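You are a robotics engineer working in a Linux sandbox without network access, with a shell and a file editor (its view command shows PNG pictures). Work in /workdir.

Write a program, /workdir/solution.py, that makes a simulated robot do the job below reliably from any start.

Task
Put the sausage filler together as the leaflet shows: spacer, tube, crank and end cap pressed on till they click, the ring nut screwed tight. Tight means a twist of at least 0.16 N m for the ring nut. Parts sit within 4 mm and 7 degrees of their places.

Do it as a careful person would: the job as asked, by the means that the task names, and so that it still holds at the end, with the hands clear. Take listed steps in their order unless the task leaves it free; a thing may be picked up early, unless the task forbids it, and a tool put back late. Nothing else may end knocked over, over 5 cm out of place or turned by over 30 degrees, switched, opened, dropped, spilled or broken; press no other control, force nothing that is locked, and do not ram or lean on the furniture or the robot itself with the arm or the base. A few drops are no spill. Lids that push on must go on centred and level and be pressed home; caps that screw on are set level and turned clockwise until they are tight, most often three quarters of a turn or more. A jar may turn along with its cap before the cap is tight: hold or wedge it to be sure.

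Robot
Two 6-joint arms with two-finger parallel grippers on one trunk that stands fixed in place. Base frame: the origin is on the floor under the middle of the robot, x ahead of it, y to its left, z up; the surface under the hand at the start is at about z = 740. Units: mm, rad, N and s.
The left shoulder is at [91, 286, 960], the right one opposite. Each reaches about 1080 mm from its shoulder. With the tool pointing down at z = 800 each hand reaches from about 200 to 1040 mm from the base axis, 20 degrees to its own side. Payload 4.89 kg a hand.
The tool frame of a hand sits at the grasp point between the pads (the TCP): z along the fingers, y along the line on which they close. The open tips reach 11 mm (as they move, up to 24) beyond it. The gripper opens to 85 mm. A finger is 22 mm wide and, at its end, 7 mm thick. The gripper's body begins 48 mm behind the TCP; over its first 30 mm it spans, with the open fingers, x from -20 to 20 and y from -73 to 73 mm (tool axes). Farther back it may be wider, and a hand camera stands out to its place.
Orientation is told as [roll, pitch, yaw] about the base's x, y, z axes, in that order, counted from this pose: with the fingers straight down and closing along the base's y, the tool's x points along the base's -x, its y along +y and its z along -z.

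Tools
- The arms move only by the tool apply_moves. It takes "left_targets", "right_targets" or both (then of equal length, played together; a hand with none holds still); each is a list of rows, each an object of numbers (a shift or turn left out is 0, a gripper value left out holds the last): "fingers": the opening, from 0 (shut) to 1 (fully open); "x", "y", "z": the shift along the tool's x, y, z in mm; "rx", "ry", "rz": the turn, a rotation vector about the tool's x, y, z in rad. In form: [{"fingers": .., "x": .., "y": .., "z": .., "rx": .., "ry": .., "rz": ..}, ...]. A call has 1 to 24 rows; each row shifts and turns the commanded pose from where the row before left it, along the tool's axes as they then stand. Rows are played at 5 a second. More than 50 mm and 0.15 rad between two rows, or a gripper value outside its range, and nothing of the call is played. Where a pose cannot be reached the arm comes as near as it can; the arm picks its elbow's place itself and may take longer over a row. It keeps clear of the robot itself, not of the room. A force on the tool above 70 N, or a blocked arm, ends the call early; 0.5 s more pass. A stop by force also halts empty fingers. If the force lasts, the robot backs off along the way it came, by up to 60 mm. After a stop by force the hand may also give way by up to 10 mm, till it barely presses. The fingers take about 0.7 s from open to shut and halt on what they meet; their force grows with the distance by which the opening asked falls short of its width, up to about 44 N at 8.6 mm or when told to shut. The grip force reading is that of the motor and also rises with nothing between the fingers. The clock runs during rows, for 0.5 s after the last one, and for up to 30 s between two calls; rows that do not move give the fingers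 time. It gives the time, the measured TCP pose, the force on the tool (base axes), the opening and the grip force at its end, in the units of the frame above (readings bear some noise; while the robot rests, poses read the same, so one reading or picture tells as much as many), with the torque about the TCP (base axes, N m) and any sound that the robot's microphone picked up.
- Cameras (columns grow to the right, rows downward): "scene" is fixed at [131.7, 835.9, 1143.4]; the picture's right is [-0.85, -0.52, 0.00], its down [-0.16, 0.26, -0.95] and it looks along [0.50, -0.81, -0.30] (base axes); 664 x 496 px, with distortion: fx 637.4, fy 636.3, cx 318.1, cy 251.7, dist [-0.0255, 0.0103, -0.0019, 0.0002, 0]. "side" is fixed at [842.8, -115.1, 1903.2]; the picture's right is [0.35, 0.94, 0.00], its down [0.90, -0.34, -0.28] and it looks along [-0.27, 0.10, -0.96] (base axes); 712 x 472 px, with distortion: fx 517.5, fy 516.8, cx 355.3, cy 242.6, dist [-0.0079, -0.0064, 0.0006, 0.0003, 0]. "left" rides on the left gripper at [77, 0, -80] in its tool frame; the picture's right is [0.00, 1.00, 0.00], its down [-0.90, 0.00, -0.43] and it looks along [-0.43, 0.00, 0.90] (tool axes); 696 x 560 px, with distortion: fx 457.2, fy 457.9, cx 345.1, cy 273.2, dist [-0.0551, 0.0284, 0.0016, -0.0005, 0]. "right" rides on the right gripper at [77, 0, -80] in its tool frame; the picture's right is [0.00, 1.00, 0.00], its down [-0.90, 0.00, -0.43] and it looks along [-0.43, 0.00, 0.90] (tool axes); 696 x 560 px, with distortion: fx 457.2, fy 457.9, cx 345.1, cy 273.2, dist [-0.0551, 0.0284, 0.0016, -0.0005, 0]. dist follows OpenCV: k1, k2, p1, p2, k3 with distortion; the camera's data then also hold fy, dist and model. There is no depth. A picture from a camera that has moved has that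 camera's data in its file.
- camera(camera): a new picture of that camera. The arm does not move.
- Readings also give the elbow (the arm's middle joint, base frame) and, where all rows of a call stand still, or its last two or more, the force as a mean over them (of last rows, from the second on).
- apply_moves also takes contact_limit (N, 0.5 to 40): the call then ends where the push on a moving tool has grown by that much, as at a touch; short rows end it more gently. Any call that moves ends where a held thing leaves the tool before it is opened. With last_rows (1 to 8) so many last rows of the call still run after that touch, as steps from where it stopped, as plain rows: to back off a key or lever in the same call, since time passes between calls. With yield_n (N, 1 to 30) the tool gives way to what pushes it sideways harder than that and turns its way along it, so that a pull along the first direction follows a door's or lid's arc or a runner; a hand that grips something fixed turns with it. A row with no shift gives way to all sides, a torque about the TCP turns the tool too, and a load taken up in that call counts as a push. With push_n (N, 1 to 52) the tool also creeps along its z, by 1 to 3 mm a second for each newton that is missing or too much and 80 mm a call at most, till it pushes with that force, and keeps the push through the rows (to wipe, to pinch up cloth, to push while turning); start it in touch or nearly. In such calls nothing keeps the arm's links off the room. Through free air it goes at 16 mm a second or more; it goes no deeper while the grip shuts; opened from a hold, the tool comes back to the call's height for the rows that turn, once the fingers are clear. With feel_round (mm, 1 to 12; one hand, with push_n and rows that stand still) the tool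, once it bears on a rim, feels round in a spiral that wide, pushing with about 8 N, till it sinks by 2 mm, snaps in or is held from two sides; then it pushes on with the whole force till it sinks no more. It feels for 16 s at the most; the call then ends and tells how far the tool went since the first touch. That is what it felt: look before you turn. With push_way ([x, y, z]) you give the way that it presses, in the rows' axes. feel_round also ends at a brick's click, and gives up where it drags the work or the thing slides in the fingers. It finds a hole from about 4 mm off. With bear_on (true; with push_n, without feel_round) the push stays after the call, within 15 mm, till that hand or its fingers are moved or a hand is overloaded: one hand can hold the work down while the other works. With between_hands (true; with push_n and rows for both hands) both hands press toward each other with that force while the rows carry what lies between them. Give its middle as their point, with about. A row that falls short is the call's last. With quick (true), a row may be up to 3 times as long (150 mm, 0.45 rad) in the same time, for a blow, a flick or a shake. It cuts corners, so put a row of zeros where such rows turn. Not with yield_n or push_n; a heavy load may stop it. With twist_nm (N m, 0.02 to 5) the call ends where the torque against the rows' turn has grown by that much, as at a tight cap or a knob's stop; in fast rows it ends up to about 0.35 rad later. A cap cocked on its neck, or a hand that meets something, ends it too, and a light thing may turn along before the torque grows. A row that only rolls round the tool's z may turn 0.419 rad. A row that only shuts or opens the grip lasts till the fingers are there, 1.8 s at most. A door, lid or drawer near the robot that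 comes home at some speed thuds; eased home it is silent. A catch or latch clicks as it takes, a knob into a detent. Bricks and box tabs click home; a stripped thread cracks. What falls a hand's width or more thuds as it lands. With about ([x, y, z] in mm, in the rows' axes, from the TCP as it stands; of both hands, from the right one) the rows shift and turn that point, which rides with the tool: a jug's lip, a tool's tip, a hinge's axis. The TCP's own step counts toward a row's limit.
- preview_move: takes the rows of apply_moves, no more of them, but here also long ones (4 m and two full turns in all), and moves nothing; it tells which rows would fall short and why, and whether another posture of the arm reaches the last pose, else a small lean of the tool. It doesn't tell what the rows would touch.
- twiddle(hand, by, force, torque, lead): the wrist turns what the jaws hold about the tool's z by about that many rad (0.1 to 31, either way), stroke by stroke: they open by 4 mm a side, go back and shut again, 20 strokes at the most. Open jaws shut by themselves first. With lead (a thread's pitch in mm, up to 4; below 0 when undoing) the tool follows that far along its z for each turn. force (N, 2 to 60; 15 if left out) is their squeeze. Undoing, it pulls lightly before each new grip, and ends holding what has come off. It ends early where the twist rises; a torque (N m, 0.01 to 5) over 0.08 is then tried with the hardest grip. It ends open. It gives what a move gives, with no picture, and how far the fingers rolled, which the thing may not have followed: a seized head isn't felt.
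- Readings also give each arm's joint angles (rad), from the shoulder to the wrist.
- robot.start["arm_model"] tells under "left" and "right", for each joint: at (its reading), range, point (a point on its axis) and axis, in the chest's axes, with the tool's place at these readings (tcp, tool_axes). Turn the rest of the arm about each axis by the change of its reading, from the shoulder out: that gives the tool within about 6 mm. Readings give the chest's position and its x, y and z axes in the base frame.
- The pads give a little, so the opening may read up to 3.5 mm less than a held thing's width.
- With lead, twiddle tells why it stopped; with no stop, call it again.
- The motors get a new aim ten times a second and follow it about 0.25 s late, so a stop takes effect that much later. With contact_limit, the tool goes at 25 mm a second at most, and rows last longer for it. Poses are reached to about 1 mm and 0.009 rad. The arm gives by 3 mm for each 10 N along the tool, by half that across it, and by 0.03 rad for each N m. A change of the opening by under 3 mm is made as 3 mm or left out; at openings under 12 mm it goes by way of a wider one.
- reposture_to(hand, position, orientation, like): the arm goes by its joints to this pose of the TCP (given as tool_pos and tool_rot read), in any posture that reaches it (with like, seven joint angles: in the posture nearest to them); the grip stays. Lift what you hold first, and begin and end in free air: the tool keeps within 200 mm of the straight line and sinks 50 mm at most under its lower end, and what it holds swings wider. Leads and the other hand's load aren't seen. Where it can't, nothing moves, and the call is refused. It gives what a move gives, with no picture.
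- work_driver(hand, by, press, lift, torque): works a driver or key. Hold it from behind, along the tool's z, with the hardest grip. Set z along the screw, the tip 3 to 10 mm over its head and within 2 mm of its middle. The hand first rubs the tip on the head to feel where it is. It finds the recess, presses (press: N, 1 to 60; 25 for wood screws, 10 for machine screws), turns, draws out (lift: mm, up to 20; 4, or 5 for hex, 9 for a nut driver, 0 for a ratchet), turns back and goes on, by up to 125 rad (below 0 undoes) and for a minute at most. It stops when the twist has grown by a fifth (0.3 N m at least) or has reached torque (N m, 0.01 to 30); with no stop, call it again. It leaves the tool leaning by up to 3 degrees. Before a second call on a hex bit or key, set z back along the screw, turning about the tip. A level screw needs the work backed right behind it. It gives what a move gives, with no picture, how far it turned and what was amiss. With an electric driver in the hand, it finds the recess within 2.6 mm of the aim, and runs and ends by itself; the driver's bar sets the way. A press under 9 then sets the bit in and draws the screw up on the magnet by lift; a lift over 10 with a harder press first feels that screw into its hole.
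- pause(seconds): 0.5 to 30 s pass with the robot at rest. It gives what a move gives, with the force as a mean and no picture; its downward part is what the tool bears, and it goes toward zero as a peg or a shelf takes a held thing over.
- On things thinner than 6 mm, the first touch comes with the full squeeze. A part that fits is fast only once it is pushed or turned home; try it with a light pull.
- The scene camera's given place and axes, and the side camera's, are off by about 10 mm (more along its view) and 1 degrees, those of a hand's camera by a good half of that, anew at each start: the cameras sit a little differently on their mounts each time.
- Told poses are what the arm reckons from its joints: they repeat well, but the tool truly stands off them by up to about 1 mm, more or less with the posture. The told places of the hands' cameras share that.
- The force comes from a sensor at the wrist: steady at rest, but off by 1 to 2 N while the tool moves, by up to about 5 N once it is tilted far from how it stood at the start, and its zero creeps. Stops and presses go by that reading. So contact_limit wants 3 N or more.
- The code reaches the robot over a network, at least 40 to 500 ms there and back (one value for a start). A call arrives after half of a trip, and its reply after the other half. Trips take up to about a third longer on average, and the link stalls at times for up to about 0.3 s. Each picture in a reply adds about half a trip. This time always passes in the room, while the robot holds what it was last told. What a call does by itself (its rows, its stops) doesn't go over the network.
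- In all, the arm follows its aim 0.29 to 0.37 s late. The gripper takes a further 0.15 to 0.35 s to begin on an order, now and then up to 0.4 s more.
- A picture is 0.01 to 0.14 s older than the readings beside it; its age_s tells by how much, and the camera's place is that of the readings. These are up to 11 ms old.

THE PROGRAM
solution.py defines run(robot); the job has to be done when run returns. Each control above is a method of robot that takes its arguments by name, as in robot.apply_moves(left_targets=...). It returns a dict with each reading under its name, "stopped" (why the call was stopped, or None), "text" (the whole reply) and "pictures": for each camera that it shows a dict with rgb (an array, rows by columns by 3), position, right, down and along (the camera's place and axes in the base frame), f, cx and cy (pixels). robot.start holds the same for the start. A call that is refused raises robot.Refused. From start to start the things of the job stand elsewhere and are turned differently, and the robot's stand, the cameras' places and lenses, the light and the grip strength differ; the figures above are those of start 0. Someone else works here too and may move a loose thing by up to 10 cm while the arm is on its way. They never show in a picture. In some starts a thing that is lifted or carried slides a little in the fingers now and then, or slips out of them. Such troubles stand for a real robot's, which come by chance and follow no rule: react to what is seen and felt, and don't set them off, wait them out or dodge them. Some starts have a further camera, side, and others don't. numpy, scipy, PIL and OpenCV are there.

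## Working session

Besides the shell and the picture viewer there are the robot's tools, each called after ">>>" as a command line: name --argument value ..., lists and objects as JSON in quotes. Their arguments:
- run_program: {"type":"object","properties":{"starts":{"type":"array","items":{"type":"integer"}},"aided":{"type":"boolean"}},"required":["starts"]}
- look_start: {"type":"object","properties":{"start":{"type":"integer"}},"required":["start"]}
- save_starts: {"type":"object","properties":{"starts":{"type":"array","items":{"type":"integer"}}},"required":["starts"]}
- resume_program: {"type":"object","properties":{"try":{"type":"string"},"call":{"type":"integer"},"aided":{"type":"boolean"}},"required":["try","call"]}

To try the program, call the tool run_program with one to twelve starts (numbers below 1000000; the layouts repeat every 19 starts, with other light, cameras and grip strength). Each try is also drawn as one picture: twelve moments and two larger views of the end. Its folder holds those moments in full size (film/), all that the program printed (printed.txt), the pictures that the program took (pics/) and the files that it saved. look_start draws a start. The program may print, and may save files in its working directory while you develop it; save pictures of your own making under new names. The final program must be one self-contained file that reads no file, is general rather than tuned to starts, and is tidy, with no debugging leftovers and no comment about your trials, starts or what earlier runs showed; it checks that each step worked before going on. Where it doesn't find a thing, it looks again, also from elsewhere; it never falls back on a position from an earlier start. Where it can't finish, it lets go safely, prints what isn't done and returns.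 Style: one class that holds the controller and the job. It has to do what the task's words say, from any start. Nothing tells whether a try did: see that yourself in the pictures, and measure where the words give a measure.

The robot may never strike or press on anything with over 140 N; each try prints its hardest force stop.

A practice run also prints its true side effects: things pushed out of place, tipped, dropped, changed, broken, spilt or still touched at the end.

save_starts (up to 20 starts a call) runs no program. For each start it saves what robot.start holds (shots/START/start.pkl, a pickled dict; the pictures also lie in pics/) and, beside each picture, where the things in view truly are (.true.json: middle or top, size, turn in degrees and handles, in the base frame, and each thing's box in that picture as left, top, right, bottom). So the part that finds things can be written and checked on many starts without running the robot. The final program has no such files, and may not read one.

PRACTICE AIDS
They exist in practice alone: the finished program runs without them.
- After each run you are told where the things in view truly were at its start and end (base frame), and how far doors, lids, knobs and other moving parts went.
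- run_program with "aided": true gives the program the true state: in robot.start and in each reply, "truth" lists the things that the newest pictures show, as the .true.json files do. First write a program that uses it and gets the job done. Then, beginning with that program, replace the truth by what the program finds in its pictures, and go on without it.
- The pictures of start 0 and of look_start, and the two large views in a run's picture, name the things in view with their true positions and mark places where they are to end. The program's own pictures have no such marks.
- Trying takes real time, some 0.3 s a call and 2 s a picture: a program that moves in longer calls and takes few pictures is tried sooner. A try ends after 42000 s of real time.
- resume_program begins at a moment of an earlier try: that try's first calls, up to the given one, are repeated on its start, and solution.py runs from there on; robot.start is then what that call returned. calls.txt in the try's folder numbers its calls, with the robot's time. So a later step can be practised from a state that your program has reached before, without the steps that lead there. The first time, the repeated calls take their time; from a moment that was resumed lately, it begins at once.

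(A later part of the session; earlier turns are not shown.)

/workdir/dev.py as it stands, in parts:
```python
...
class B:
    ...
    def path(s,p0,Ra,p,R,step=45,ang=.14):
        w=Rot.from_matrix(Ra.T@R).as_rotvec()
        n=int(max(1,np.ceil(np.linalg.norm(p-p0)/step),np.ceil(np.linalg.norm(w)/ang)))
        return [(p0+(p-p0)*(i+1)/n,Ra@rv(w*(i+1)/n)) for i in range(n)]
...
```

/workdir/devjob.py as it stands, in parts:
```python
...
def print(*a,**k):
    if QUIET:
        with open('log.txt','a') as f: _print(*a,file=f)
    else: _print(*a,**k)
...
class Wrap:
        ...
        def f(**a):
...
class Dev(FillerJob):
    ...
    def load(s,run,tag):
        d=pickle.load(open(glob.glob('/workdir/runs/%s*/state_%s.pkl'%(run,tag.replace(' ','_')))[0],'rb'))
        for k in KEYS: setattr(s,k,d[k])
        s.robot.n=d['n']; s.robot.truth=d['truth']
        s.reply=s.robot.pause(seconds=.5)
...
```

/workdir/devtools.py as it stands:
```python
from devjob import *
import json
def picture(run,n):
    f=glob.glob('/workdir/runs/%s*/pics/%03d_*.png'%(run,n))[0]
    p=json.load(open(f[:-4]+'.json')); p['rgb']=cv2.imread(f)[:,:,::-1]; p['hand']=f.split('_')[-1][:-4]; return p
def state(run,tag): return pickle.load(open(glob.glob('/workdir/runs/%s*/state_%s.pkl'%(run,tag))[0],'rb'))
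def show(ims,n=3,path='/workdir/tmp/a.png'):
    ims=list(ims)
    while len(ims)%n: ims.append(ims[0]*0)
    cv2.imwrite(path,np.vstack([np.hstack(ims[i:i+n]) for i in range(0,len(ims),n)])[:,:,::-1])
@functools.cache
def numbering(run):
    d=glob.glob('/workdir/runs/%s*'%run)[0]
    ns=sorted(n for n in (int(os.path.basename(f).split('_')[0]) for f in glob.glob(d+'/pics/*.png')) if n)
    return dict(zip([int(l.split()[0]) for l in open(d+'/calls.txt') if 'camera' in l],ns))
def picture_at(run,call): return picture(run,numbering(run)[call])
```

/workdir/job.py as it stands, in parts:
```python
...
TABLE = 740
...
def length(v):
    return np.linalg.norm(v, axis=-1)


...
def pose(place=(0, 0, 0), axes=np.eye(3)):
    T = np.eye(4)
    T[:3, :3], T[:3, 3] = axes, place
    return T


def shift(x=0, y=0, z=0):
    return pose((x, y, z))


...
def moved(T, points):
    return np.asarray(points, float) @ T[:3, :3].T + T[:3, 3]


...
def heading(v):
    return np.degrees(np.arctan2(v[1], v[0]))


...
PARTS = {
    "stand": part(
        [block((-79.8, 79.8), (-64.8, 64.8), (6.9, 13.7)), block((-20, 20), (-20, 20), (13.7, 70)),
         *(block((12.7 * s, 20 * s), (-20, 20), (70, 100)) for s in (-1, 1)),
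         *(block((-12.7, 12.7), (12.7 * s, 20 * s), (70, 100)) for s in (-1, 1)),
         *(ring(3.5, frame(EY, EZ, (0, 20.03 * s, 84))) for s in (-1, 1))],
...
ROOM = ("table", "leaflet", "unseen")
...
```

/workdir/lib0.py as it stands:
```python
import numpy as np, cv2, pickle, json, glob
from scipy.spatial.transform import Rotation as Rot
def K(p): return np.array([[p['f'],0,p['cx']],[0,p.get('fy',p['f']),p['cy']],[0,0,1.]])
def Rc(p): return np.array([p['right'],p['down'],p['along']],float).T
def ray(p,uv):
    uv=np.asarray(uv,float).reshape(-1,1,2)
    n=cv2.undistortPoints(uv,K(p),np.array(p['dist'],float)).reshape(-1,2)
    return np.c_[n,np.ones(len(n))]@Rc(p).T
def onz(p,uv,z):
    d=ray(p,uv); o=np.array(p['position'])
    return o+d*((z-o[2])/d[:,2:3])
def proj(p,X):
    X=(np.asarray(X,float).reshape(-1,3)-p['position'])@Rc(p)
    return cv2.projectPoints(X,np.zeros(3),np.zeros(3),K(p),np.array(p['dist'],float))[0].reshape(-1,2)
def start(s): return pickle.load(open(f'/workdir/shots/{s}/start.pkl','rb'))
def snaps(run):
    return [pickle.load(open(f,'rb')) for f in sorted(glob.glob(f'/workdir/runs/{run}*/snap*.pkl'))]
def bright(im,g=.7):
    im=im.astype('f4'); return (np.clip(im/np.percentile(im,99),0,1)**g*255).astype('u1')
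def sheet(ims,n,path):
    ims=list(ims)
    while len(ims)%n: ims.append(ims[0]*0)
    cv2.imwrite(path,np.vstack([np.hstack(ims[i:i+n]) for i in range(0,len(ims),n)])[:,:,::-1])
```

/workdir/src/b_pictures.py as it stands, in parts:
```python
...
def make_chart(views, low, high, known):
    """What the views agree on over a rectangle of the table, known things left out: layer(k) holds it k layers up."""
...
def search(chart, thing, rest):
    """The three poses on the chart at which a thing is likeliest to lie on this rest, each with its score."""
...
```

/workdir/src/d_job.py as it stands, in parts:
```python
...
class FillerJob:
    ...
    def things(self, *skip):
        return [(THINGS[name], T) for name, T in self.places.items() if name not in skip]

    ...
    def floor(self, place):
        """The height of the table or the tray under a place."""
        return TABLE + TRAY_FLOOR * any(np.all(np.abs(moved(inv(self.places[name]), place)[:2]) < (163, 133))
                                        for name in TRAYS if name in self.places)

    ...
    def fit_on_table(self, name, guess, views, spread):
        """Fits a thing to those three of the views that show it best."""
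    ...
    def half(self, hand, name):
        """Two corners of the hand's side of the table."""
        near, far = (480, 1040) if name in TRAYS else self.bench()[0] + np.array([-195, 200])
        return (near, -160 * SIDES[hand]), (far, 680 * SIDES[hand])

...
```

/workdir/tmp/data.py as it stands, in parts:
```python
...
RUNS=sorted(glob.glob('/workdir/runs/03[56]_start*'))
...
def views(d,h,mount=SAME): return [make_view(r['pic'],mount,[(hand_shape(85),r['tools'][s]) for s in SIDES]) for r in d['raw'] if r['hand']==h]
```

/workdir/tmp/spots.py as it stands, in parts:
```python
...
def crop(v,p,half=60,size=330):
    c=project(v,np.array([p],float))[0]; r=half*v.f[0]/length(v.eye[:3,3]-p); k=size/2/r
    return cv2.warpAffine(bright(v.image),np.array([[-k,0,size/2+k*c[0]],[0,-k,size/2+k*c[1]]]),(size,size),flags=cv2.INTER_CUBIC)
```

```bash
cd /workdir; cat devjob.py; cat tmp/t6.py; cat tmp/t7.py; cat tmp/spots.py; cat exp_chaos.py; cat brief.py; cat ed.py; cat tmp/mock.py
```

```text
"""Dev harness round job.py: logging, truth, debug overlays, state for resume."""
import sys, os, pickle, time, glob
sys.path.insert(0,'/workdir')
import job
from job import *
from lib0 import bright
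import builtins
_print=builtins.print
QUIET=os.path.basename(os.getcwd())!='workdir'
def print(*a,**k):
    if QUIET:
        with open('log.txt','a') as f: _print(*a,file=f)
    else: _print(*a,**k)
np.set_printoptions(precision=2,suppress=True,linewidth=170)
NAMES={'filler stand':'stand','filler barrel':'barrel','feed auger':'auger','feed hopper':'hopper','meat pusher':'pusher','star spacer':'spacer','sausage tube':'tube','hand crank':'crank'}
class Wrap:
    def __init__(s,r):
        s.r=r; s.start=r.start; s.Refused=r.Refused; s.n=0; s.truth={}; s.note(r.start); s.loud=False; s.npic=0
    def note(s,r):
        for t in r.get('truth') or []: s.truth[NAMES.get(t['name'],t['name'])]=t
    def __getattr__(s,k):
        def f(**a):
            r=getattr(s.r,k)(**a); s.n+=1; s.note(r)
            if k=='camera': s.npic+=1
            extra={q:v for q,v in r.items() if not q.startswith(('left','right','chest')) and q not in('t','text','pictures','truth','stopped','taken') and not q.startswith(('stopped','stops so','a touch'))}
            odd=[l for l in r['text'].split('\n') if not l.startswith(('left','right','chest','t:','stopped in row','stops so','heard','a touch'))]
            if odd and k!='camera': extra['TEXT']=odd
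            if k!='camera' and (s.loud or r['stopped'] or extra or 'last_rows' in a):
                for h in SIDES:
                    if h+'_targets' in a or a.get('hand')==h:
                        print('  #%d t%.1f'%(s.n,r['t']),h[0],len(a.get(h+'_targets',())),{q:v for q,v in a.items() if 'targets' not in q and q!='push_way'} or '',r[h+'_tool_pos'],'F',r.get(h+'_mean force',r[h+'_wrist_force']),'T',r[h+'_torque'],'w',r[h+'_gripper_width'],(r['stopped'] or '').split('; the commanded')[0].replace('the force on the tool changed by as much as was asked','CONTACT'),extra or '')
            return r
        return f
def overlay(v,items,size=420,pad=14):
    uv=[project(v,moved(T,edges(s,T,v,scr,1.5)[0])) for s,T,scr in items]; a=np.vstack(uv)
    if not len(a): return cv2.resize(bright(v.image)[::-1,::-1],(size,size))
    c=(a.max(0)+a.min(0))/2; r=(a.max(0)-a.min(0)).max()/2+pad
    k=size/2/r; A=np.array([[-k,0,size/2+k*c[0]],[0,-k,size/2+k*c[1]]])
    im=cv2.warpAffine(bright(v.image),A,(size,size),flags=cv2.INTER_CUBIC)
    for p in uv[0]@A[:,:2].T+A[:,2]: cv2.circle(im,tuple(np.round(p*16).astype(int)),10,(0,255,255),-1,cv2.LINE_AA,4)
    return im
_fit=job.fit; NF=[0]
def name_of(thing): return next((n for n,p in THINGS.items() if p is thing),'filler')
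def logged_fit(thing,guess,views,pivot,spread,screens=(),**k):
    t0=time.time(); f=_fit(thing,guess,views,pivot,spread,screens,**k); T,share=f.pose,f.share; n=name_of(thing)
    d=untwist(inv(pivot)@T@inv(guess)@pivot); NF[0]+=1
    print('  fit%03d'%NF[0],n,'share %.2f'%share,'d',d[:3],np.degrees(d[3:]),'mid',moved(T,thing.middle),'swell %.3f'%(np.linalg.norm(f.swollen[:3,0])-1),'%.1fs'%(time.time()-t0))
    if os.path.basename(os.getcwd())!='workdir':
        im=overlay(views[-1],[(thing,T,screens)])
        if len(views)>1: im[-150:,:150]=overlay(views[0],[(thing,T,screens)],150)
        cv2.putText(im,'%d %s %.2f'%(NF[0],n,share),(4,16),0,.55,(255,255,0),2)
        cv2.imwrite('fit%03d.jpg'%NF[0],im[:,:,::-1])
    return f
job.fit=logged_fit
def true_pose(n,t):
    c=np.array(t['centre'],float); yaw=t['yaw']
    if n=='barrel': return shift(c[0],c[1],t['foot_top_z'][1]-69.5)@turn(EZ,yaw)
    if n=='auger': return shift(*c)@turn(EZ,yaw-90)@LYING@shift(z=-64)
    if n=='lock pin': return shift(*c)@turn(EZ,yaw+90)@LYING@shift(z=-33)
    T=shift(c[0],c[1],t['foot_top_z'][0])@turn(EZ,yaw)
    return T@shift(-36) if n=='crank' else T
KEYS=('mounts','zero','places','loads','fitted','astray','clicked','surveys','bias','aims')
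LOGGED=('survey','find','calibrate','take','release','set_down','find_tumbled','lay_anew','fetch','offer','slide','touch','shove','squeeze','press_crank','press_cap','hold_auger','screw','set_stand','put_on','park')
class Dev(FillerJob):
    def __init__(s,robot):
        w=Wrap(robot)
        if not {'left','right'}<=set(w.start.get('pictures') or {}):
            w.start={**pickle.load(open('/workdir/shots/0/start.pkl','rb')),**{k:v for k,v in w.start.items() if k!='pictures'}}
        super().__init__(w); s.stop_after=None; s.spots=[]
    def save(s,tag):
        d={k:getattr(s,k) for k in KEYS}; d['n']=s.robot.n; d['truth']=s.robot.truth; d['reply']={k:v for k,v in s.reply.items() if k!='pictures'}
        pickle.dump(d,open('state_%s.pkl'%tag.replace(' ','_'),'wb')); print('== saved',tag,'call',s.robot.n,'t',s.reply['t'])
    def load(s,run,tag):
        d=pickle.load(open(glob.glob('/workdir/runs/%s*/state_%s.pkl'%(run,tag.replace(' ','_')))[0],'rb'))
        for k in KEYS: setattr(s,k,d[k])
        s.robot.n=d['n']; s.robot.truth=d['truth']
        s.reply=s.robot.pause(seconds=.5)
    def look(s,hand):
        v=super().look(hand); v.rec=dict(n=s.robot.n,hand=hand,tools={h:s.tool(h) for h in SIDES},widths={h:s.width(h) for h in SIDES},mount=s.mounts[hand]); return v
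    def spot(s,name,views,corners,rests):
        t0=time.time(); loud=len(rests)<4
        if not loud: job.fit=_fit
        try: r=super().spot(name,views,corners,rests)
        finally: job.fit=logged_fit
        if not loud:
            s.spots.append(dict(name=name,recs=[v.rec for v in views],corners=corners,places=dict(s.places),fitted=list(s.fitted),truth=s.robot.truth.get(name),best=r[0].pose))
            pickle.dump(s.spots,open('spots.pkl','wb'))
            print('  spot%d'%(len(s.spots)-1),name,' '.join('%.2f(%.0f,%.0f,%.0f t%.0f)'%(f.share,*moved(f.pose,THINGS[name].middle),angle(f.pose[:3,2],EZ)) for f in r[:5]),'%.0fs'%(time.time()-t0))
        return r
    def tell(s,*names):
        for n in names:
            t=s.robot.truth.get(n)
            if t: print('  truth',n,t['centre'],'yaw',t['yaw'],'tilt',t['tilt'],t['foot_top_z'])
    def persist(s,step,*a):
        tag=a[0] if a and step.__name__=='put_on' else step.__name__
        ok=super().persist(step,*a)
        if tag!='park': s.save(tag)
        if tag==s.stop_after: raise Done
        return ok
    def go_on(s,after):
        names=list(PARTS); names=names[names.index(after)+1:]
        for n in names:
            if not s.persist(s.put_on,n): job.print('Not done',n); break
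        for h in SIDES: s.persist(s.park,h)
class Done(Exception): pass
def _logged(name):
    f=getattr(FillerJob,name)
    def g(s,*a,**k):
        if name!='park': print('#%d t%.0f'%(s.robot.n,s.reply['t']),name.upper(),*[x for x in a if isinstance(x,(str,int,float))])
        r=f(s,*a,**k)
        if name=='find' and a[0] in s.places: print('  found',a[0],moved(s.places[a[0]],THINGS[a[0]].middle),'z',s.places[a[0]][:3,2]); s.tell(a[0])
        if name=='take': print('  width',s.width(a[0]))
        if name in('slide','shove'): print('  gap %.1f'%s.gap(a[0]))
        if name in('touch','hold_auger'): print('  went %.1f'%r)
        return r
    g.__name__=name
    return g
for _n in LOGGED: setattr(Dev,_n,_logged(_n))
def both(*a):
    _print(*a)
    if QUIET: print('!!',*a)
job.print=both if not os.path.exists("/workdir/HUSH") else (lambda *a: print("!!",*a))
sys=__import__('sys'); sys.path.insert(0,'/workdir/tmp')
from data import *
import devjob; job.fit=devjob._fit
M=pickle.load(open('tmp/mounts.pkl','rb'))
class R: start=pickle.load(open('/workdir/shots/0/start.pkl','rb'))
def one(run):
    d=load(run); t=d['truth']; t0=time.time(); j=FillerJob(R); line=run[-2:]
    log=[]; f0=j.fit_on_table
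    def f(name,*a): r=f0(name,*a); log.append((name,r.share,moved(r.pose,THINGS[name].middle))); return r
    j.fit_on_table=f
    V={h:views(d,h) for h in SIDES}
    def go(n):
        nonlocal line
        h=THINGS[n].hand or 'left'; log.clear()
        for v in V[h]: v.eye=v.told@j.mounts[h]
        T=j.find_laid_out(n,h,V[h])
        sh=sorted(log,key=lambda l:-l[1]); wrong=[l[1] for l in sh if length(l[2]-sh[0][2])>8]
        e=length(sh[0][2][:2]-t[n]['centre'][:2]) if n in t else -1
        line+=' %s%s%d%s/%.0f'%(n.split()[0][:3],'!' if T is None else ':',100*sh[0][1],'(%d)'%(100*wrong[0]) if wrong else '',e)
        if T is not None:
            j.places[n]=T
            if n in PARTS and n not in CRADLED and abs(angle(T[:3,2],EZ)-t[n]['tilt'])>1: line+='[t%.0f~%d]'%(angle(T[:3,2],EZ),t[n]['tilt'])
    for n in (*TRAYS,'stand'): go(n)
    j.mounts=M[run]; j.places['stand']=true_pose('stand',t['stand'])
    for n in (*TRAYS,*CRADLED,"hopper","spacer","ring nut","thrust collar","end cap","pusher","tube","crank"): go(n)
    return run,j.places,line+' %.0fs'%(time.time()-t0)
import multiprocessing as mp
cv2.setNumThreads(1); out={}
for run,p,line in mp.Pool(2).imap(one,RUNS): print(line); out[run]=p
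pickle.dump(out,open('tmp/places.pkl','wb'))
sys=__import__('sys'); sys.path.insert(0,'/workdir/tmp')
from data import *
P=pickle.load(open('tmp/places.pkl','rb'))
class R: start=pickle.load(open('/workdir/shots/0/start.pkl','rb'))
class Mock(FillerJob):
    def tool(s,h): return shift(500,400*SIDES[h],1020)@DOWN
    def take(s,h,n,g): s.g=g
    def set_down(s,h,T): s.T=T; s.h=h
    def calibrate(s,h): pass
def one(run):
    j=Mock(R); j.places=dict(P[run]); del j.places['unseen']; line=run[-2:]; t0=time.time()
    j.places["leaflet"]=shift(max(j.places[n][0,3] for n in TRAYS)+205,0,TABLE)
    try: j.set_stand(); line+=' stand %s%.0f'%(j.h[0],j.grip_strains(j.h,'stand',j.places['stand'],[j.g])[0]); j.places['stand']=j.T
    except Trouble: return line+' STAND'
    for n in list(PARTS)[1:]:
        p=PARTS[n]; c=j.fetch_strains(n,j.places[n]); line+=' %s:'%n[:3]
        if c.min()==np.inf:
            try:
                j.lay_anew(n); line+='(re %.0f+%.0f)'%(j.grip_strains(p.hand,n,j.places[n],[j.g])[0],j.grip_strains(p.hand,n,shift(z=1)@j.T,[j.g])[0]); j.places[n]=j.T; c=j.fetch_strains(n,j.T)
            except Trouble: line+='NONE'
        g=p.grips[np.argmin(c)]; del j.places[n]
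        rolls=(0,) if p.period else range(0,360,10)
        k=sum(j.strain(p.hand,[j.seat(n)@turn(EZ,r)@shift(z=gap)@g.tool for r in rolls],g.width,slack=2) for gap in (p.stop+3,p.entry+30))
        line+='%.0f/%.0f'%(c.min(),k.min()); j.places[n]=j.seat(n)
        if n=='crank':
            B=j.places['barrel']
            poses=[B@grip(20,0,17,CORNER,at=shift(z=-6.5)@at_rear(x))[0].tool@turn(EZ,180) for x in (150,110,76)]
            line+=' push%s'%np.round(j.strain('right',poses,17,skip=('crank','auger','thrust collar'))).tolist()
    return line+' %.0fs'%(time.time()-t0)
import multiprocessing as mp
for line in mp.Pool(2).imap(one,RUNS): print(line)
from devtools import *
import devjob; job.fit=devjob._fit
class R: start=pickle.load(open('/workdir/shots/0/start.pkl','rb'))
def spots(run): return pickle.load(open(glob.glob('/workdir/runs/%s*/spots.pkl'%run)[0],'rb'))
def view_of(run,r):
    return make_view(picture_at(run,r['n']),r['mount'],[(hand_shape(r['widths'][h]),r['tools'][h]) for h in SIDES])
def setup(run,i):
    s=spots(run)[i]; j=FillerJob(R); j.places=dict(s['places']); j.fitted=s['fitted']
    return j,s,[view_of(run,r) for r in s['recs']]
def crop(v,p,half=60,size=330):
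    c=project(v,np.array([p],float))[0]; r=half*v.f[0]/length(v.eye[:3,3]-p); k=size/2/r
    return cv2.warpAffine(bright(v.image),np.array([[-k,0,size/2+k*c[0]],[0,-k,size/2+k*c[1]]]),(size,size),flags=cv2.INTER_CUBIC)
import sys; sys.path.insert(0,'/workdir')
from devjob import *
class D(Dev):
    def seat(s,name): return s.places['stand']@ON_STAND@PARTS[name].seat
    def again(s,name):
        h=PARTS[name].hand; s.park(OTHER[h])
        if h not in s.loads: s.fetch(name)
        if name not in s.dropped:
            s.dropped.add(name); R=s.aims[h][:3,:3]
            s.move(h,[shift(*rng.uniform((-30,-30,5),(30,30,50)))@s.aims[h]@turn(rng.normal(size=3),rng.uniform(0,25))])
            del s.loads[h]; s.astray.add(name)
            s.play({h:[np.r_[(R.T@(rng.uniform(-15,5),-10*SIDES[h],20)),0,0,0]]*4},min(85,s.width(h)+25))
            raise Trouble('DROP '+name)
        s.move(h,[shift(z=40)@s.aims[h]]); s.sight_load(h,[s.look(h)]); s.tell(name)
        print('GOT',name,untwist(s.loads[h].pose@s.loads[h].grip.tool)*(1,1,1,57,57,57))
        s.put_back()
def run(robot):
    global rng
    rng=np.random.default_rng(int(os.getcwd().split('start')[-1]))
    j=D(robot); j.dropped=set()
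    j.persist(j.take_stock); j.persist(j.set_stand)
    for n in ['ring nut','spacer','tube','lock pin','auger','end cap','thrust collar','crank','pusher','hopper','barrel']:
        if not j.persist(j.again,n): print('FAILED',n); j.astray.clear(); j.persist(j.put_back)
"""Short account of a run's log: troubles, finds against truth, results."""
import sys,glob,re
for pat in sys.argv[1:]:
  for f in sorted(glob.glob('/workdir/runs/%s*/log.txt'%pat)):
    out=[]; L=open(f).read().split('\n'); on=False; ns=0; last=''
    for i,l in enumerate(L):
        if 'saved take_stock' in l: on=True
        if l.startswith('!!'): out.append(l[3:].replace('Trouble: ','').replace('the ',''))
        elif l.startswith('  spot'): ns+=1; last=l
        elif on and l.startswith('  found'):
            t=L[i+1] if L[i+1].startswith('  truth') else ''
            m=re.search(r'spot(\d+) .*? (0\.\d+\(.*?\))',last); tt=re.search(r'(\[.*?\]).*tilt (\d+)',t)
            out.append('<%dx #%s %s%s>'%(ns,m[1],m[2],' true %s t%s'%(tt[1].replace('.0','').replace(' ',''),tt[2]) if tt else '') if m and ns else '<found>'); ns=0
        elif 'LAY_ANEW' in l: out.append('lay')
        elif l.startswith(('GOT','FAILED')): out.append(l.split(' [')[0]+'\n  '); ns=0
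        elif "'pop" in l: out.append('POP@'+l.split()[0])
    s=[]
    for o in out:
        if s and s[-1][0]==o: s[-1][1]+=1
        else: s.append([o,1])
    print(f.split('/')[-2],' '.join(o+(' x%d'%n if n>1 else '') for o,n in s))
"""tiny edit helper: with edit('d') as e: e.rep(a,b); e.between(a,b,new)"""
import glob,contextlib,os
class E:
    def rep(s,a,b):
        assert s.s.count(a)>=1, a
        s.s=s.s.replace(a,b)
    def between(s,a,b,new):
        i=s.s.index(a); j=s.s.index(b,i) if b else len(s.s); s.s=s.s[:i]+new+s.s[j:]
@contextlib.contextmanager
def edit(k):
    p=glob.glob('/workdir/src/%s_*.py'%k)[0] if len(k)==1 else '/workdir/'+k
    e=E(); e.s=open(p).read(); yield e; open(p,'w').write(e.s); os.system('/workdir/build.sh')
sys=__import__('sys'); sys.path.insert(0,'/workdir/tmp')
from data import *
P=pickle.load(open('/workdir/tmp/places.pkl','rb'))
class R: start=pickle.load(open('/workdir/shots/0/start.pkl','rb'))
class Mock(FillerJob):
    def tool(s,h): return shift(500,400*SIDES[h],1020)@DOWN
    def take(s,h,n,g): s.g=g
    def set_down(s,h,T): s.T=T; s.h=h
    def calibrate(s,h): pass
def upto(start,name):
    j=Mock(R); j.places=dict(P[[r for r in RUNS if r.endswith(str(start))][0]]); del j.places['unseen']
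    j.places["leaflet"]=shift(max(j.places[n][0,3] for n in TRAYS)+205,0,TABLE)
    j.set_stand(); j.places['stand']=j.T
    for n in list(PARTS)[1:list(PARTS).index(name)]: j.places[n]=j.seat(n)
    return j
def why(j,h,T,opening):
    b,m=j.balls(h,[T],opening); b=b[0]; out=[]
    if m.min()<0: out.append('arm%s'%m[0].round(1))
    for n,X in j.places.items():
        d=np.min([distance_to(s,moved(inv(X),b[:,:3])) for s in THINGS[n].bulk],0)-b[:,3]
        if d.min()<0: out.append('%s %.1f(r%.0f)'%(n,d.min(),b[np.argmin(d),3]))
    return ','.join(out) or 'ok'
```

```bash
cd /workdir; cat tmp/data.py; cat > tmp/t8.py <<'EOF'
sys=__import__('sys'); sys.path.insert(0,'/workdir/tmp')
from data import *
import devjob; job.fit=devjob._fit
M=pickle.load(open('tmp/mounts.pkl','rb')); P=pickle.load(open('tmp/places.pkl','rb'))
class R: start=pickle.load(open('/workdir/shots/0/start.pkl','rb'))
name='crank'
for run in [r for r in RUNS if r[-2:] in ('35','36','37')]:
    d=load(run); t=d['truth']; j=FillerJob(R); j.places=dict(P[run]); j.places.pop(name,None); j.mounts=M[run]
    V=views(d,'right')
    for v in V: v.eye=v.told@j.mounts['right']
    thing=PARTS[name]
    chart=make_chart(V,*np.sort(j.half('right',name),0),j.things(name,*ROOM))
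    tries=sorted((e for r in thing.laid_out for e in search(chart,thing,r)),key=lambda e:-e[1])
    print(run,t[name]['centre'],t[name]['yaw'],t[name]['tilt'],t[name]['foot_top_z'])
    for T,s in tries:
        m=moved(T,thing.middle); f=j.fit_on_table(name,shift(z=j.floor(m)-TABLE)@T,V,(3,3,2.5,4,4,5))
        print('  %.3f'%s,m,'yaw %.0f'%heading(T[:,0]),'z',T[:3,2],'-> %.2f'%f.share,moved(f.pose,thing.middle),'yaw %.0f'%heading(f.pose[:,0]),f.pose[:3,2])
EOF
./py tmp/t8.py
```

```text
from devtools import *
RUNS=sorted(glob.glob('/workdir/runs/03[56]_start*'))
def load(run):
    d=pickle.load(open(run+'/survey.pkl','rb'))
    d['cal']={h:[] for h in SIDES}
    fs=sorted(glob.glob(run+'/pics/*_left.png')+glob.glob(run+'/pics/*_right.png'))[12:]
    for f in fs:
        p=json.load(open(f[:-4]+'.json')); p['rgb']=cv2.imread(f)[:,:,::-1]
        v=make_view(p,SAME,[]); v.screens=[(hand_shape(85),v.told@inv(CAMERA))]
        d['cal'][f.split('_')[-1][:-4]].append(v)
    return d
def views(d,h,mount=SAME): return [make_view(r['pic'],mount,[(hand_shape(85),r['tools'][s]) for s in SIDES]) for r in d['raw'] if r['hand']==h]
/workdir/runs/036_start35 [550.0, -278.0, 756.0] -76.0 86 [739.0, 772.0]
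  0.373 [ 549.84 -280.    751.85] yaw -75 z [-0.96 -0.27  0.07] -> 0.66 [ 550.91 -281.72  755.85] yaw -76 [-0.97 -0.24  0.07]
  0.283 [ 514.84 -435.    751.85] yaw -86 z [1.   0.06 0.07] -> 0.29 [ 513.37 -438.02  752.34] yaw -83 [0.99 0.12 0.09]
  0.279 [ 512.34 -422.5   751.85] yaw -86 z [1.   0.06 0.07] -> 0.41 [ 521.33 -421.87  751.64] yaw -90 [ 0.99 -0.    0.11]
  0.264 [ 514.84 -312.5   751.85] yaw -86 z [1.   0.06 0.07] -> 0.36 [ 524.64 -308.31  755.85] yaw -90 [1.   0.   0.07]
  0.262 [ 514.84 -380.    751.85] yaw 83 z [ 0.99 -0.12  0.07] -> 0.31 [ 523.38 -380.81  755.85] yaw 87 [ 1.   -0.04  0.07]
  0.254 [ 512.34 -432.5   751.85] yaw 89 z [ 1.   -0.02  0.07] -> 0.17 [ 512.52 -433.43  752.11] yaw 89 [ 1.   -0.01  0.07]
  0.235 [ 579.84 -282.5   770.  ] yaw -75 z [0. 0. 1.] -> 0.42 [ 578.74 -282.33  774.  ] yaw -73 [0. 0. 1.]
  0.207 [ 502.34 -245.    770.  ] yaw 95 z [0. 0. 1.] -> 0.38 [ 502.41 -245.38  770.  ] yaw 92 [0. 0. 1.]
  0.206 [ 577.34 -267.5   770.  ] yaw -75 z [0. 0. 1.] -> 0.42 [ 574.91 -268.67  774.  ] yaw -74 [0. 0. 1.]
/workdir/runs/036_start36 [841.0, -296.0, 756.0] 128.0 86 [739.0, 772.0]
  0.307 [ 837.04 -302.5   751.85] yaw 118 z [0.88 0.47 0.07] -> 0.44 [ 838.58 -303.25  755.85] yaw 120 [0.86 0.5  0.07]
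  0.291 [ 837.04 -305.    751.85] yaw -57 z [0.84 0.54 0.07] -> 0.43 [ 837.51 -303.76  755.85] yaw -56 [0.83 0.55 0.07]
  0.288 [ 794.54 -327.5   751.85] yaw -57 z [-0.84 -0.54  0.07] -> 0.36 [ 795.9  -327.72  755.85] yaw -59 [-0.85 -0.51  0.07]
  0.278 [ 802.04 -327.5   751.85] yaw 130 z [-0.77 -0.63  0.07] -> 0.50 [ 802.22 -327.48  755.85] yaw 130 [-0.77 -0.64  0.07]
  0.274 [ 822.04 -285.    751.85] yaw 130 z [0.76 0.64 0.07] -> 0.51 [ 832.1  -286.18  755.85] yaw 128 [0.78 0.62 0.07]
  0.247 [1044.54  -87.5   751.85] yaw 89 z [-1.    0.02  0.07] -> 0.44 [1045.97  -87.2   751.85] yaw 89 [-1.    0.02  0.07]
  0.240 [ 817.04 -310.    770.  ] yaw -51 z [0. 0. 1.] -> 0.46 [ 818.81 -314.38  768.66] yaw -54 [0.01 0.01 1.  ]
  0.186 [1052.04 -140.    770.  ] yaw -116 z [0. 0. 1.] -> 0.44 [1054.45 -140.25  770.  ] yaw -114 [0. 0. 1.]
  0.168 [ 837.04 -265.    770.  ] yaw -139 z [0. 0. 1.] -> 0.31 [ 832.87 -264.83  774.  ] yaw -138 [0. 0. 1.]
/workdir/runs/036_start37 [718.0, -592.0, 752.0] 6.0 86 [735.0, 768.0]
  0.298 [ 717.75 -582.5   751.85] yaw 1 z [ 0.02 -1.    0.07] -> 0.67 [ 720.12 -588.46  751.85] yaw 2 [ 0.04 -1.    0.07]
  0.269 [ 980.25 -222.5   751.85] yaw -98 z [-0.99  0.14  0.07] -> 0.44 [ 981.96 -216.29  753.11] yaw -93 [-1.    0.05  0.08]
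  0.267 [ 720.25 -580.    751.85] yaw -168 z [ 0.2  -0.98  0.07] -> 0.45 [ 721.72 -583.7   751.3 ] yaw -171 [ 0.14 -0.97  0.19]
  0.263 [ 737.75 -587.5   751.85] yaw 7 z [ 0.13 -0.99  0.07] -> 0.50 [ 737.47 -590.18  751.98] yaw 8 [ 0.14 -0.96  0.25]
  0.262 [ 982.75 -197.5   751.85] yaw 95 z [-0.99 -0.08  0.07] -> 0.45 [ 981.38 -197.54  751.85] yaw 93 [-1.   -0.04  0.07]
  0.252 [ 712.75 -540.    751.85] yaw 7 z [-0.12  0.99  0.07] -> 0.55 [ 712.11 -540.8   751.31] yaw 8 [-0.14  0.99  0.04]
  0.232 [ 715.25 -560.    770.  ] yaw -174 z [0. 0. 1.] -> 0.48 [ 717.51 -564.45  770.  ] yaw -173 [0. 0. 1.]
  0.227 [1005.25 -217.5   770.  ] yaw -86 z [0. 0. 1.] -> 0.59 [1007.96 -216.79  770.  ] yaw -90 [0. 0. 1.]
  0.221 [1002.75 -122.5   770.  ] yaw -86 z [0. 0. 1.] -> 0.60 [1004.29 -122.04  770.  ] yaw -89 [0. 0. 1.]
```

```bash
cd /workdir; sed -n '/^def search/,$p' tmp/src_v2/b_pictures.py; sed -n '/def spot/,/def find/p' tmp/src_v2/d_job.py
```

```text
def search(chart, thing, stances, count):
    """The poses on the chart at which a thing is likeliest to be, with their scores; each is a shifted stance."""
    @functools.cache
    def tinted(k):
        return np.clip(np.tensordot(thing.tint[:3], chart.layer(k)[2:], 1) - thing.tint[3], -0.3, 0.3) - 0.3

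    best, which = np.full(chart.size, -np.inf), np.zeros(chart.size, int)
    for i, T in enumerate(stances):
        eye = moved(inv(T), (1, 2, 2000))
        points, tangents = outline(thing, eye, max(4.0, thing.radius / 9))
        hidden = np.any([hidden_by(solid, points, eye) for solid in thing.bulk], 0)
        points, tangents = moved(T, points), tangents @ T[:3, :3].T
        shown = ~hidden & (np.abs(tangents[:, 2]) < 0.5)
        cells = np.round(points[shown] / (CELL, CELL, LAYER)).astype(int) + (MARGIN, MARGIN, 0)
        scores = np.zeros(chart.size, np.float32)
        for (a, b, k), twice in zip(cells, 2 * np.radians(heading(tangents[shown].T))):
            window = np.s_[a:a + chart.size[0], b:b + chart.size[1]]
            scores -= float(np.cos(twice)) * chart.layer(k)[0][window] + float(np.sin(twice)) * chart.layer(k)[1][window]
            if thing.tint:
                scores += 0.5 * tinted(k)[window]
        scores /= len(cells)
        best, which = np.maximum(best, scores), np.where(scores > best, i, which)
    return [(shift(*(chart.low + CELL * cell), TABLE) @ stances[which[tuple(cell)]], best[tuple(cell)])
            for cell in peaks(best, count, 3)]

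    def spot(self, name, hand, views):
        """The pose of a thing that the views show anywhere on the hand's side of the table, or None."""
        thing = THINGS[name]
        for view in views:
            view.eye = view.told @ self.mounts[hand]
        if name in CRADLED:
            found = self.fit_on_table(name, self.cradle(name), views, (2, 2, 0.5, 0.5, 0.5, 2))
            if found.share > SEEN - 0.1:
                return found.pose
        xs = (480, 1040) if name in TRAYS else self.bench()[0] + np.array([-195, 200])
        ys = sorted((-160 * SIDES[hand], 680 * SIDES[hand]))
        chart = make_chart(views, *zip(xs, ys), self.things(name, *ROOM, *self.fitted))
        tries = sorted((each for rest in thing.rests for each in search(chart, thing, stances(thing, rest), 3)),
                       key=lambda each: -each[1])
        spread = (4, 4, 4, 1, 1, 2) if thing.radius > 100 else (3, 3, 2.5, 4, 4, 5)
        fits = [self.fit_on_table(name, T if name in TRAYS else shift(z=self.floor(T[:3, 3]) - TABLE) @ T, views, spread)
                for T, score in tries[:5] if score >= tries[0][1] - 0.1]
        best = max(fits, key=lambda found: found.share)
        return best.pose if best.share > SEEN else None

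    def find(self, name, known=None):
```

```bash
cd /workdir; grep -n "def stances" -A12 tmp/src_v2/*.py; grep -n "rests" tmp/src_v2/c_models.py | head -20; diff <(sed -n '/^def level_edges/,/^def search/p' tmp/src_v2/b_pictures.py) <(sed -n '/^def level_edges/,/^def search/p' src/b_pictures.py); cat > tmp/t9.py <<'EOF'
sys=__import__('sys'); sys.path.insert(0,'/workdir/tmp')
from data import *
from spots import crop
import devjob; job.fit=devjob._fit
M=pickle.load(open('tmp/mounts.pkl','rb')); P=pickle.load(open('tmp/places.pkl','rb'))
rows=[]
for run in [r for r in RUNS if r[-2:] in ('35','36','37')]:
    d=load(run); t=d['truth']; V=views(d,'right',M[run]['right'])
    rows.append(np.hstack([crop(v,np.array(t['crank']['centre']),90,260) for v in V]))
cv2.imwrite('tmp/a.png',np.vstack(rows)[:,:,::-1])
EOF
./py tmp/t9.py
```

```text
tmp/src_v2/c_models.py:88:def stances(thing, rest):
tmp/src_v2/c_models.py-89-    """The ways in which a thing may be turned as it lies on one of its rests."""
tmp/src_v2/c_models.py-90-    span = 360 if rest[2, 2] < 0.99 else thing.period
tmp/src_v2/c_models.py-91-    return [turn(EZ, yaw) @ rest for yaw in np.arange(-span / 2, span / 2 + 0.1, 360 / thing.radius)]
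tmp/src_v2/c_models.py-92-
tmp/src_v2/c_models.py-93-
tmp/src_v2/c_models.py-94-def tray(hand, cradles):
tmp/src_v2/c_models.py-95-    rims = [*(block((162.5 * s, 164.6 * s), (-115, 115), (4, 12)) for s in (-1, 1)),
tmp/src_v2/c_models.py-96-            *(block((-145, 145), (132.3 * s, 134.6 * s), (4, 12)) for s in (-1, 1))]
tmp/src_v2/c_models.py-97-    return part(rims, [block((-163, 163), (-133, 133), (0, TRAY_FLOOR)), *cradles], hand, period=40)
tmp/src_v2/c_models.py-98-
tmp/src_v2/c_models.py-99-
tmp/src_v2/c_models.py-100-def at_front(x):
73:         rests=(SAME,), period=0, tint=None):
78:    only serve to lay it down anew. The rests are its ways to lie, the handiest first, and period is the turn about z
83:    rests = [shift(*-moved(T, thing.middle)[:2], -moved(T, thing.cloud)[:, 2].min()) @ T for T in rests]
85:                handles=handles or grips, shoves=shoves, rests=rests, period=period, tint=tint)
89:    """The ways in which a thing may be turned as it lies on one of its rests."""
133:        hand="left", seat=frame(-EY, -EX, (-4, 26, -44.5)), entry=46, rests=[LYING],
139:        hand="left", seat=at_front(79), entry=123, rests=[LYING],
148:        hand="left", seat=at_front(-46.3), entry=9, clicks=True, rests=[SAME, turn(EY, -101)],
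163:        rests=[SAME, turn(EY, 3.5) @ turn(EX, 86), turn(EY, 3.5) @ turn(EX, -86)],
40c40
< def search(chart, thing, stances, count):
---
> def search(chart, thing, rest):
```

View /workdir/tmp/a.png

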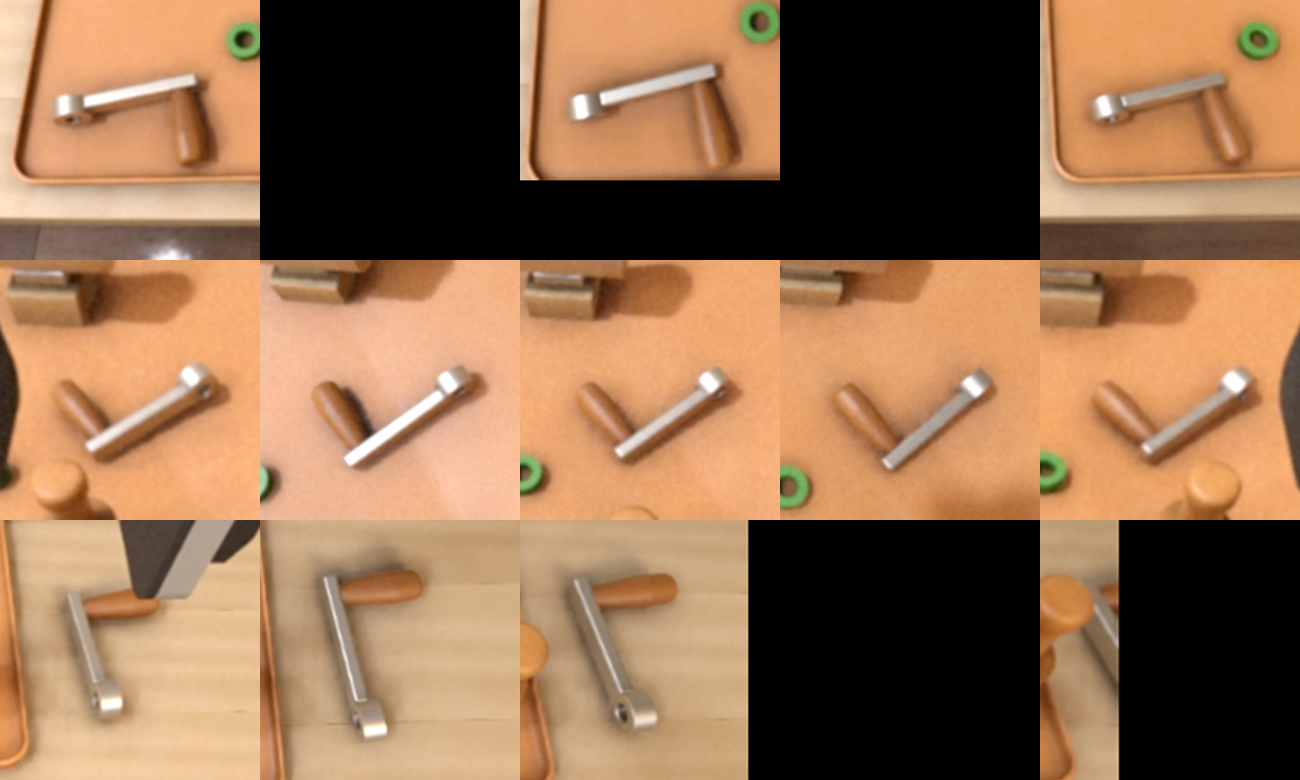

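```bash
cd /workdir; cat > tmp/t8.py <<'EOF'
sys=__import__('sys'); sys.path.insert(0,'/workdir/tmp')
from data import *
import devjob, inspect; job.fit=devjob._fit
M=pickle.load(open('tmp/mounts.pkl','rb')); P=pickle.load(open('tmp/places.pkl','rb'))
class R: start=pickle.load(open('/workdir/shots/0/start.pkl','rb'))
name='crank'
src=inspect.getsource(job.search)
def variant(*reps):
    s=src
    for a,b in reps: assert a in s; s=s.replace(a,b)
    g=dict(vars(job)); exec(s,g); return g['search']
VS={'now':variant(),'0.5':variant(('< 0.75','< 0.5')),'fine':variant(('max(4.0, thing.radius / 9)','4.0')),'fine.5':variant(('max(4.0, thing.radius / 9)','4.0'),('< 0.75','< 0.5')),
 'yaw':variant(('360 / thing.radius','240 / thing.radius'))}
def one(run):
    d=load(run); t=d['truth']; j=FillerJob(R); j.places=dict(P[run]); j.places.pop(name,None); j.mounts=M[run]
    if name not in t or t[name]['tilt']<45: return None
    V=views(d,'right')
    for v in V: v.eye=v.told@j.mounts['right']
    thing=PARTS[name]
    chart=make_chart(V,*np.sort(j.half('right',name),0),j.things(name,*ROOM))
    line=run[-2:]+' floor %d '%j.floor(t[name]['centre'])
    for k,f in VS.items():
      for up in (0,4):
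        tries=sorted((e for r in thing.laid_out for e in f(chart,thing,shift(z=up)@r)),key=lambda e:-e[1])
        es=[(length(moved(T,thing.middle)[:2]-t[name]['centre'][:2]),abs((heading(T[:,0])-t[name]['yaw']+180)%360-180),s) for T,s in tries]
        i=int(np.argmin([e[0]+e[1] for e in es])); o=max([e[2] for e in es if e[0]+e[1]>25])
        line+=' | %s%d #%d %.0f/%.0f %.2f(%.2f)'%(k,up,i,*es[i],o)
    return line
import multiprocessing as mp
cv2.setNumThreads(1)
for l in mp.Pool(2).imap(one,RUNS):
    if l: print(l)
EOF
./py tmp/t8.py
```

```text
19 floor 744  | now0 #0 2/1 0.35(0.32) | now4 #0 1/1 0.36(0.31) | 0.50 #0 2/1 0.34(0.28) | 0.54 #0 1/1 0.34(0.28) | fine0 #0 2/1 0.38(0.33) | fine4 #0 1/1 0.39(0.32) | fine.50 #0 2/1 0.37(0.31) | fine.54 #0 1/1 0.38(0.30) | yaw0 #0 2/1 0.36(0.32) | yaw4 #0 1/1 0.37(0.31)
20 floor 744  | now0 #0 3/0 0.38(0.28) | now4 #0 3/0 0.41(0.27) | 0.50 #0 2/0 0.37(0.24) | 0.54 #0 1/0 0.39(0.24) | fine0 #0 3/0 0.42(0.29) | fine4 #0 1/0 0.45(0.29) | fine.50 #0 3/0 0.40(0.27) | fine.54 #0 1/0 0.43(0.27) | yaw0 #0 3/0 0.38(0.28) | yaw4 #0 3/0 0.41(0.27)
21 floor 744  | now0 #0 9/0 0.34(0.28) | now4 #1 2/0 0.33(0.28) | 0.50 #1 2/0 0.31(0.26) | 0.54 #0 2/0 0.32(0.25) | fine0 #1 2/0 0.35(0.30) | fine4 #0 2/0 0.37(0.29) | fine.50 #0 2/0 0.34(0.27) | fine.54 #0 2/0 0.36(0.27) | yaw0 #0 9/0 0.34(0.28) | yaw4 #1 2/0 0.33(0.28)
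22 floor 744  | now0 #0 3/1 0.37(0.27) | now4 #0 2/1 0.40(0.27) | 0.50 #0 3/1 0.34(0.23) | 0.54 #0 2/1 0.37(0.24) | fine0 #0 3/1 0.38(0.28) | fine4 #0 2/1 0.40(0.28) | fine.50 #0 3/1 0.36(0.26) | fine.54 #0 2/1 0.38(0.26) | yaw0 #0 3/1 0.35(0.27) | yaw4 #0 2/1 0.37(0.28)
24 floor 740  | now0 #0 1/2 0.38(0.28) | now4 #0 3/2 0.37(0.28) | 0.50 #0 1/2 0.34(0.25) | 0.54 #0 3/2 0.34(0.24) | fine0 #0 1/2 0.38(0.30) | fine4 #0 3/2 0.38(0.29) | fine.50 #0 1/2 0.37(0.27) | fine.54 #0 3/2 0.37(0.27) | yaw0 #0 1/0 0.39(0.28) | yaw4 #0 3/0 0.38(0.27)
25 floor 744  | now0 #0 2/0 0.37(0.26) | now4 #0 2/0 0.38(0.26) | 0.50 #0 2/0 0.35(0.23) | 0.54 #0 2/0 0.36(0.23) | fine0 #0 6/0 0.38(0.27) | fine4 #0 2/0 0.40(0.27) | fine.50 #0 2/0 0.36(0.25) | fine.54 #0 2/0 0.38(0.26) | yaw0 #0 2/0 0.37(0.26) | yaw4 #0 2/0 0.38(0.26)
26 floor 744  | now0 #0 2/2 0.33(0.29) | now4 #0 1/2 0.35(0.30) | 0.50 #0 2/2 0.30(0.26) | 0.54 #0 1/2 0.32(0.27) | fine0 #0 2/2 0.36(0.32) | fine4 #0 1/2 0.38(0.32) | fine.50 #0 2/2 0.34(0.29) | fine.54 #0 1/2 0.36(0.30) | yaw0 #0 2/0 0.35(0.29) | yaw4 #0 1/0 0.38(0.30)
28 floor 744  | now0 #0 1/0 0.38(0.29) | now4 #0 1/0 0.41(0.30) | 0.50 #0 1/0 0.36(0.26) | 0.54 #0 1/0 0.38(0.28) | fine0 #0 1/0 0.40(0.30) | fine4 #0 1/0 0.43(0.31) | fine.50 #0 1/0 0.39(0.28) | fine.54 #0 1/0 0.41(0.29) | yaw0 #0 1/0 0.38(0.30) | yaw4 #0 1/0 0.41(0.32)
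29 floor 744  | now0 #0 2/1 0.35(0.29) | now4 #0 3/1 0.36(0.28) | 0.50 #0 2/1 0.33(0.25) | 0.54 #0 3/1 0.34(0.24) | fine0 #0 2/1 0.37(0.30) | fine4 #0 2/1 0.39(0.29) | fine.50 #0 2/1 0.35(0.27) | fine.54 #0 2/1 0.37(0.26) | yaw0 #0 2/1 0.35(0.29) | yaw4 #0 3/1 0.36(0.28)
30 floor 744  | now0 #0 4/2 0.32(0.31) | now4 #0 4/2 0.33(0.32) | 0.50 #0 4/2 0.30(0.28) | 0.54 #0 4/2 0.32(0.29) | fine0 #0 4/2 0.35(0.34) | fine4 #0 4/2 0.36(0.35) | fine.50 #0 6/2 0.34(0.31) | fine.54 #0 4/2 0.36(0.32) | yaw0 #0 4/2 0.32(0.32) | yaw4 #0 4/2 0.33(0.33)
31 floor 744  | now0 #0 3/3 0.35(0.30) | now4 #0 1/3 0.37(0.31) | 0.50 #0 3/2 0.34(0.27) | 0.54 #0 1/3 0.35(0.29) | fine0 #0 3/2 0.38(0.32) | fine4 #0 1/2 0.39(0.34) | fine.50 #0 3/2 0.37(0.29) | fine.54 #0 1/2 0.38(0.31) | yaw0 #0 1/1 0.37(0.30) | yaw4 #0 1/1 0.40(0.31)
32 floor 744  | now0 #0 9/1 0.31(0.28) | now4 #0 9/1 0.31(0.27) | 0.50 #0 9/1 0.30(0.26) | 0.54 #0 9/1 0.30(0.25) | fine0 #0 9/1 0.34(0.30) | fine4 #0 9/1 0.35(0.29) | fine.50 #0 9/1 0.34(0.28) | fine.54 #0 9/1 0.34(0.28) | yaw0 #0 8/11 0.31(0.29) | yaw4 #1 17/3 0.29(0.28)
34 floor 744  | now0 #0 3/3 0.33(0.31) | now4 #0 3/3 0.33(0.29) | 0.50 #0 3/3 0.32(0.28) | 0.54 #0 3/3 0.32(0.27) | fine0 #0 3/3 0.36(0.32) | fine4 #0 2/3 0.37(0.31) | fine.50 #0 3/3 0.36(0.32) | fine.54 #0 2/3 0.36(0.31) | yaw0 #0 3/1 0.35(0.31) | yaw4 #0 2/1 0.35(0.29)
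35 floor 744  | now0 #0 2/1 0.37(0.28) | now4 #0 2/1 0.39(0.29) | 0.50 #0 1/1 0.35(0.24) | 0.54 #0 2/1 0.37(0.24) | fine0 #0 5/1 0.41(0.29) | fine4 #0 2/1 0.42(0.30) | fine.50 #0 5/1 0.38(0.27) | fine.54 #0 2/1 0.40(0.27) | yaw0 #0 2/1 0.37(0.28) | yaw4 #0 2/1 0.39(0.29)
36 floor 744  | now0 #0 8/10 0.31(0.29) | now4 #0 2/2 0.31(0.29) | 0.50 #0 4/2 0.30(0.26) | 0.54 #0 5/2 0.31(0.25) | fine0 #1 4/2 0.34(0.31) | fine4 #0 2/2 0.35(0.31) | fine.50 #0 4/2 0.34(0.30) | fine.54 #0 5/2 0.35(0.28) | yaw0 #0 1/0 0.30(0.30) | yaw4 #0 2/0 0.31(0.29)
37 floor 740  | now0 #0 10/5 0.30(0.27) | now4 #0 10/5 0.30(0.27) | 0.50 #0 3/1 0.30(0.23) | 0.54 #0 10/5 0.29(0.23) | fine0 #0 3/1 0.34(0.28) | fine4 #0 10/5 0.34(0.28) | fine.50 #0 3/1 0.34(0.28) | fine.54 #0 10/5 0.33(0.27) | yaw0 #0 10/3 0.29(0.27) | yaw4 #0 12/3 0.30(0.27)
```

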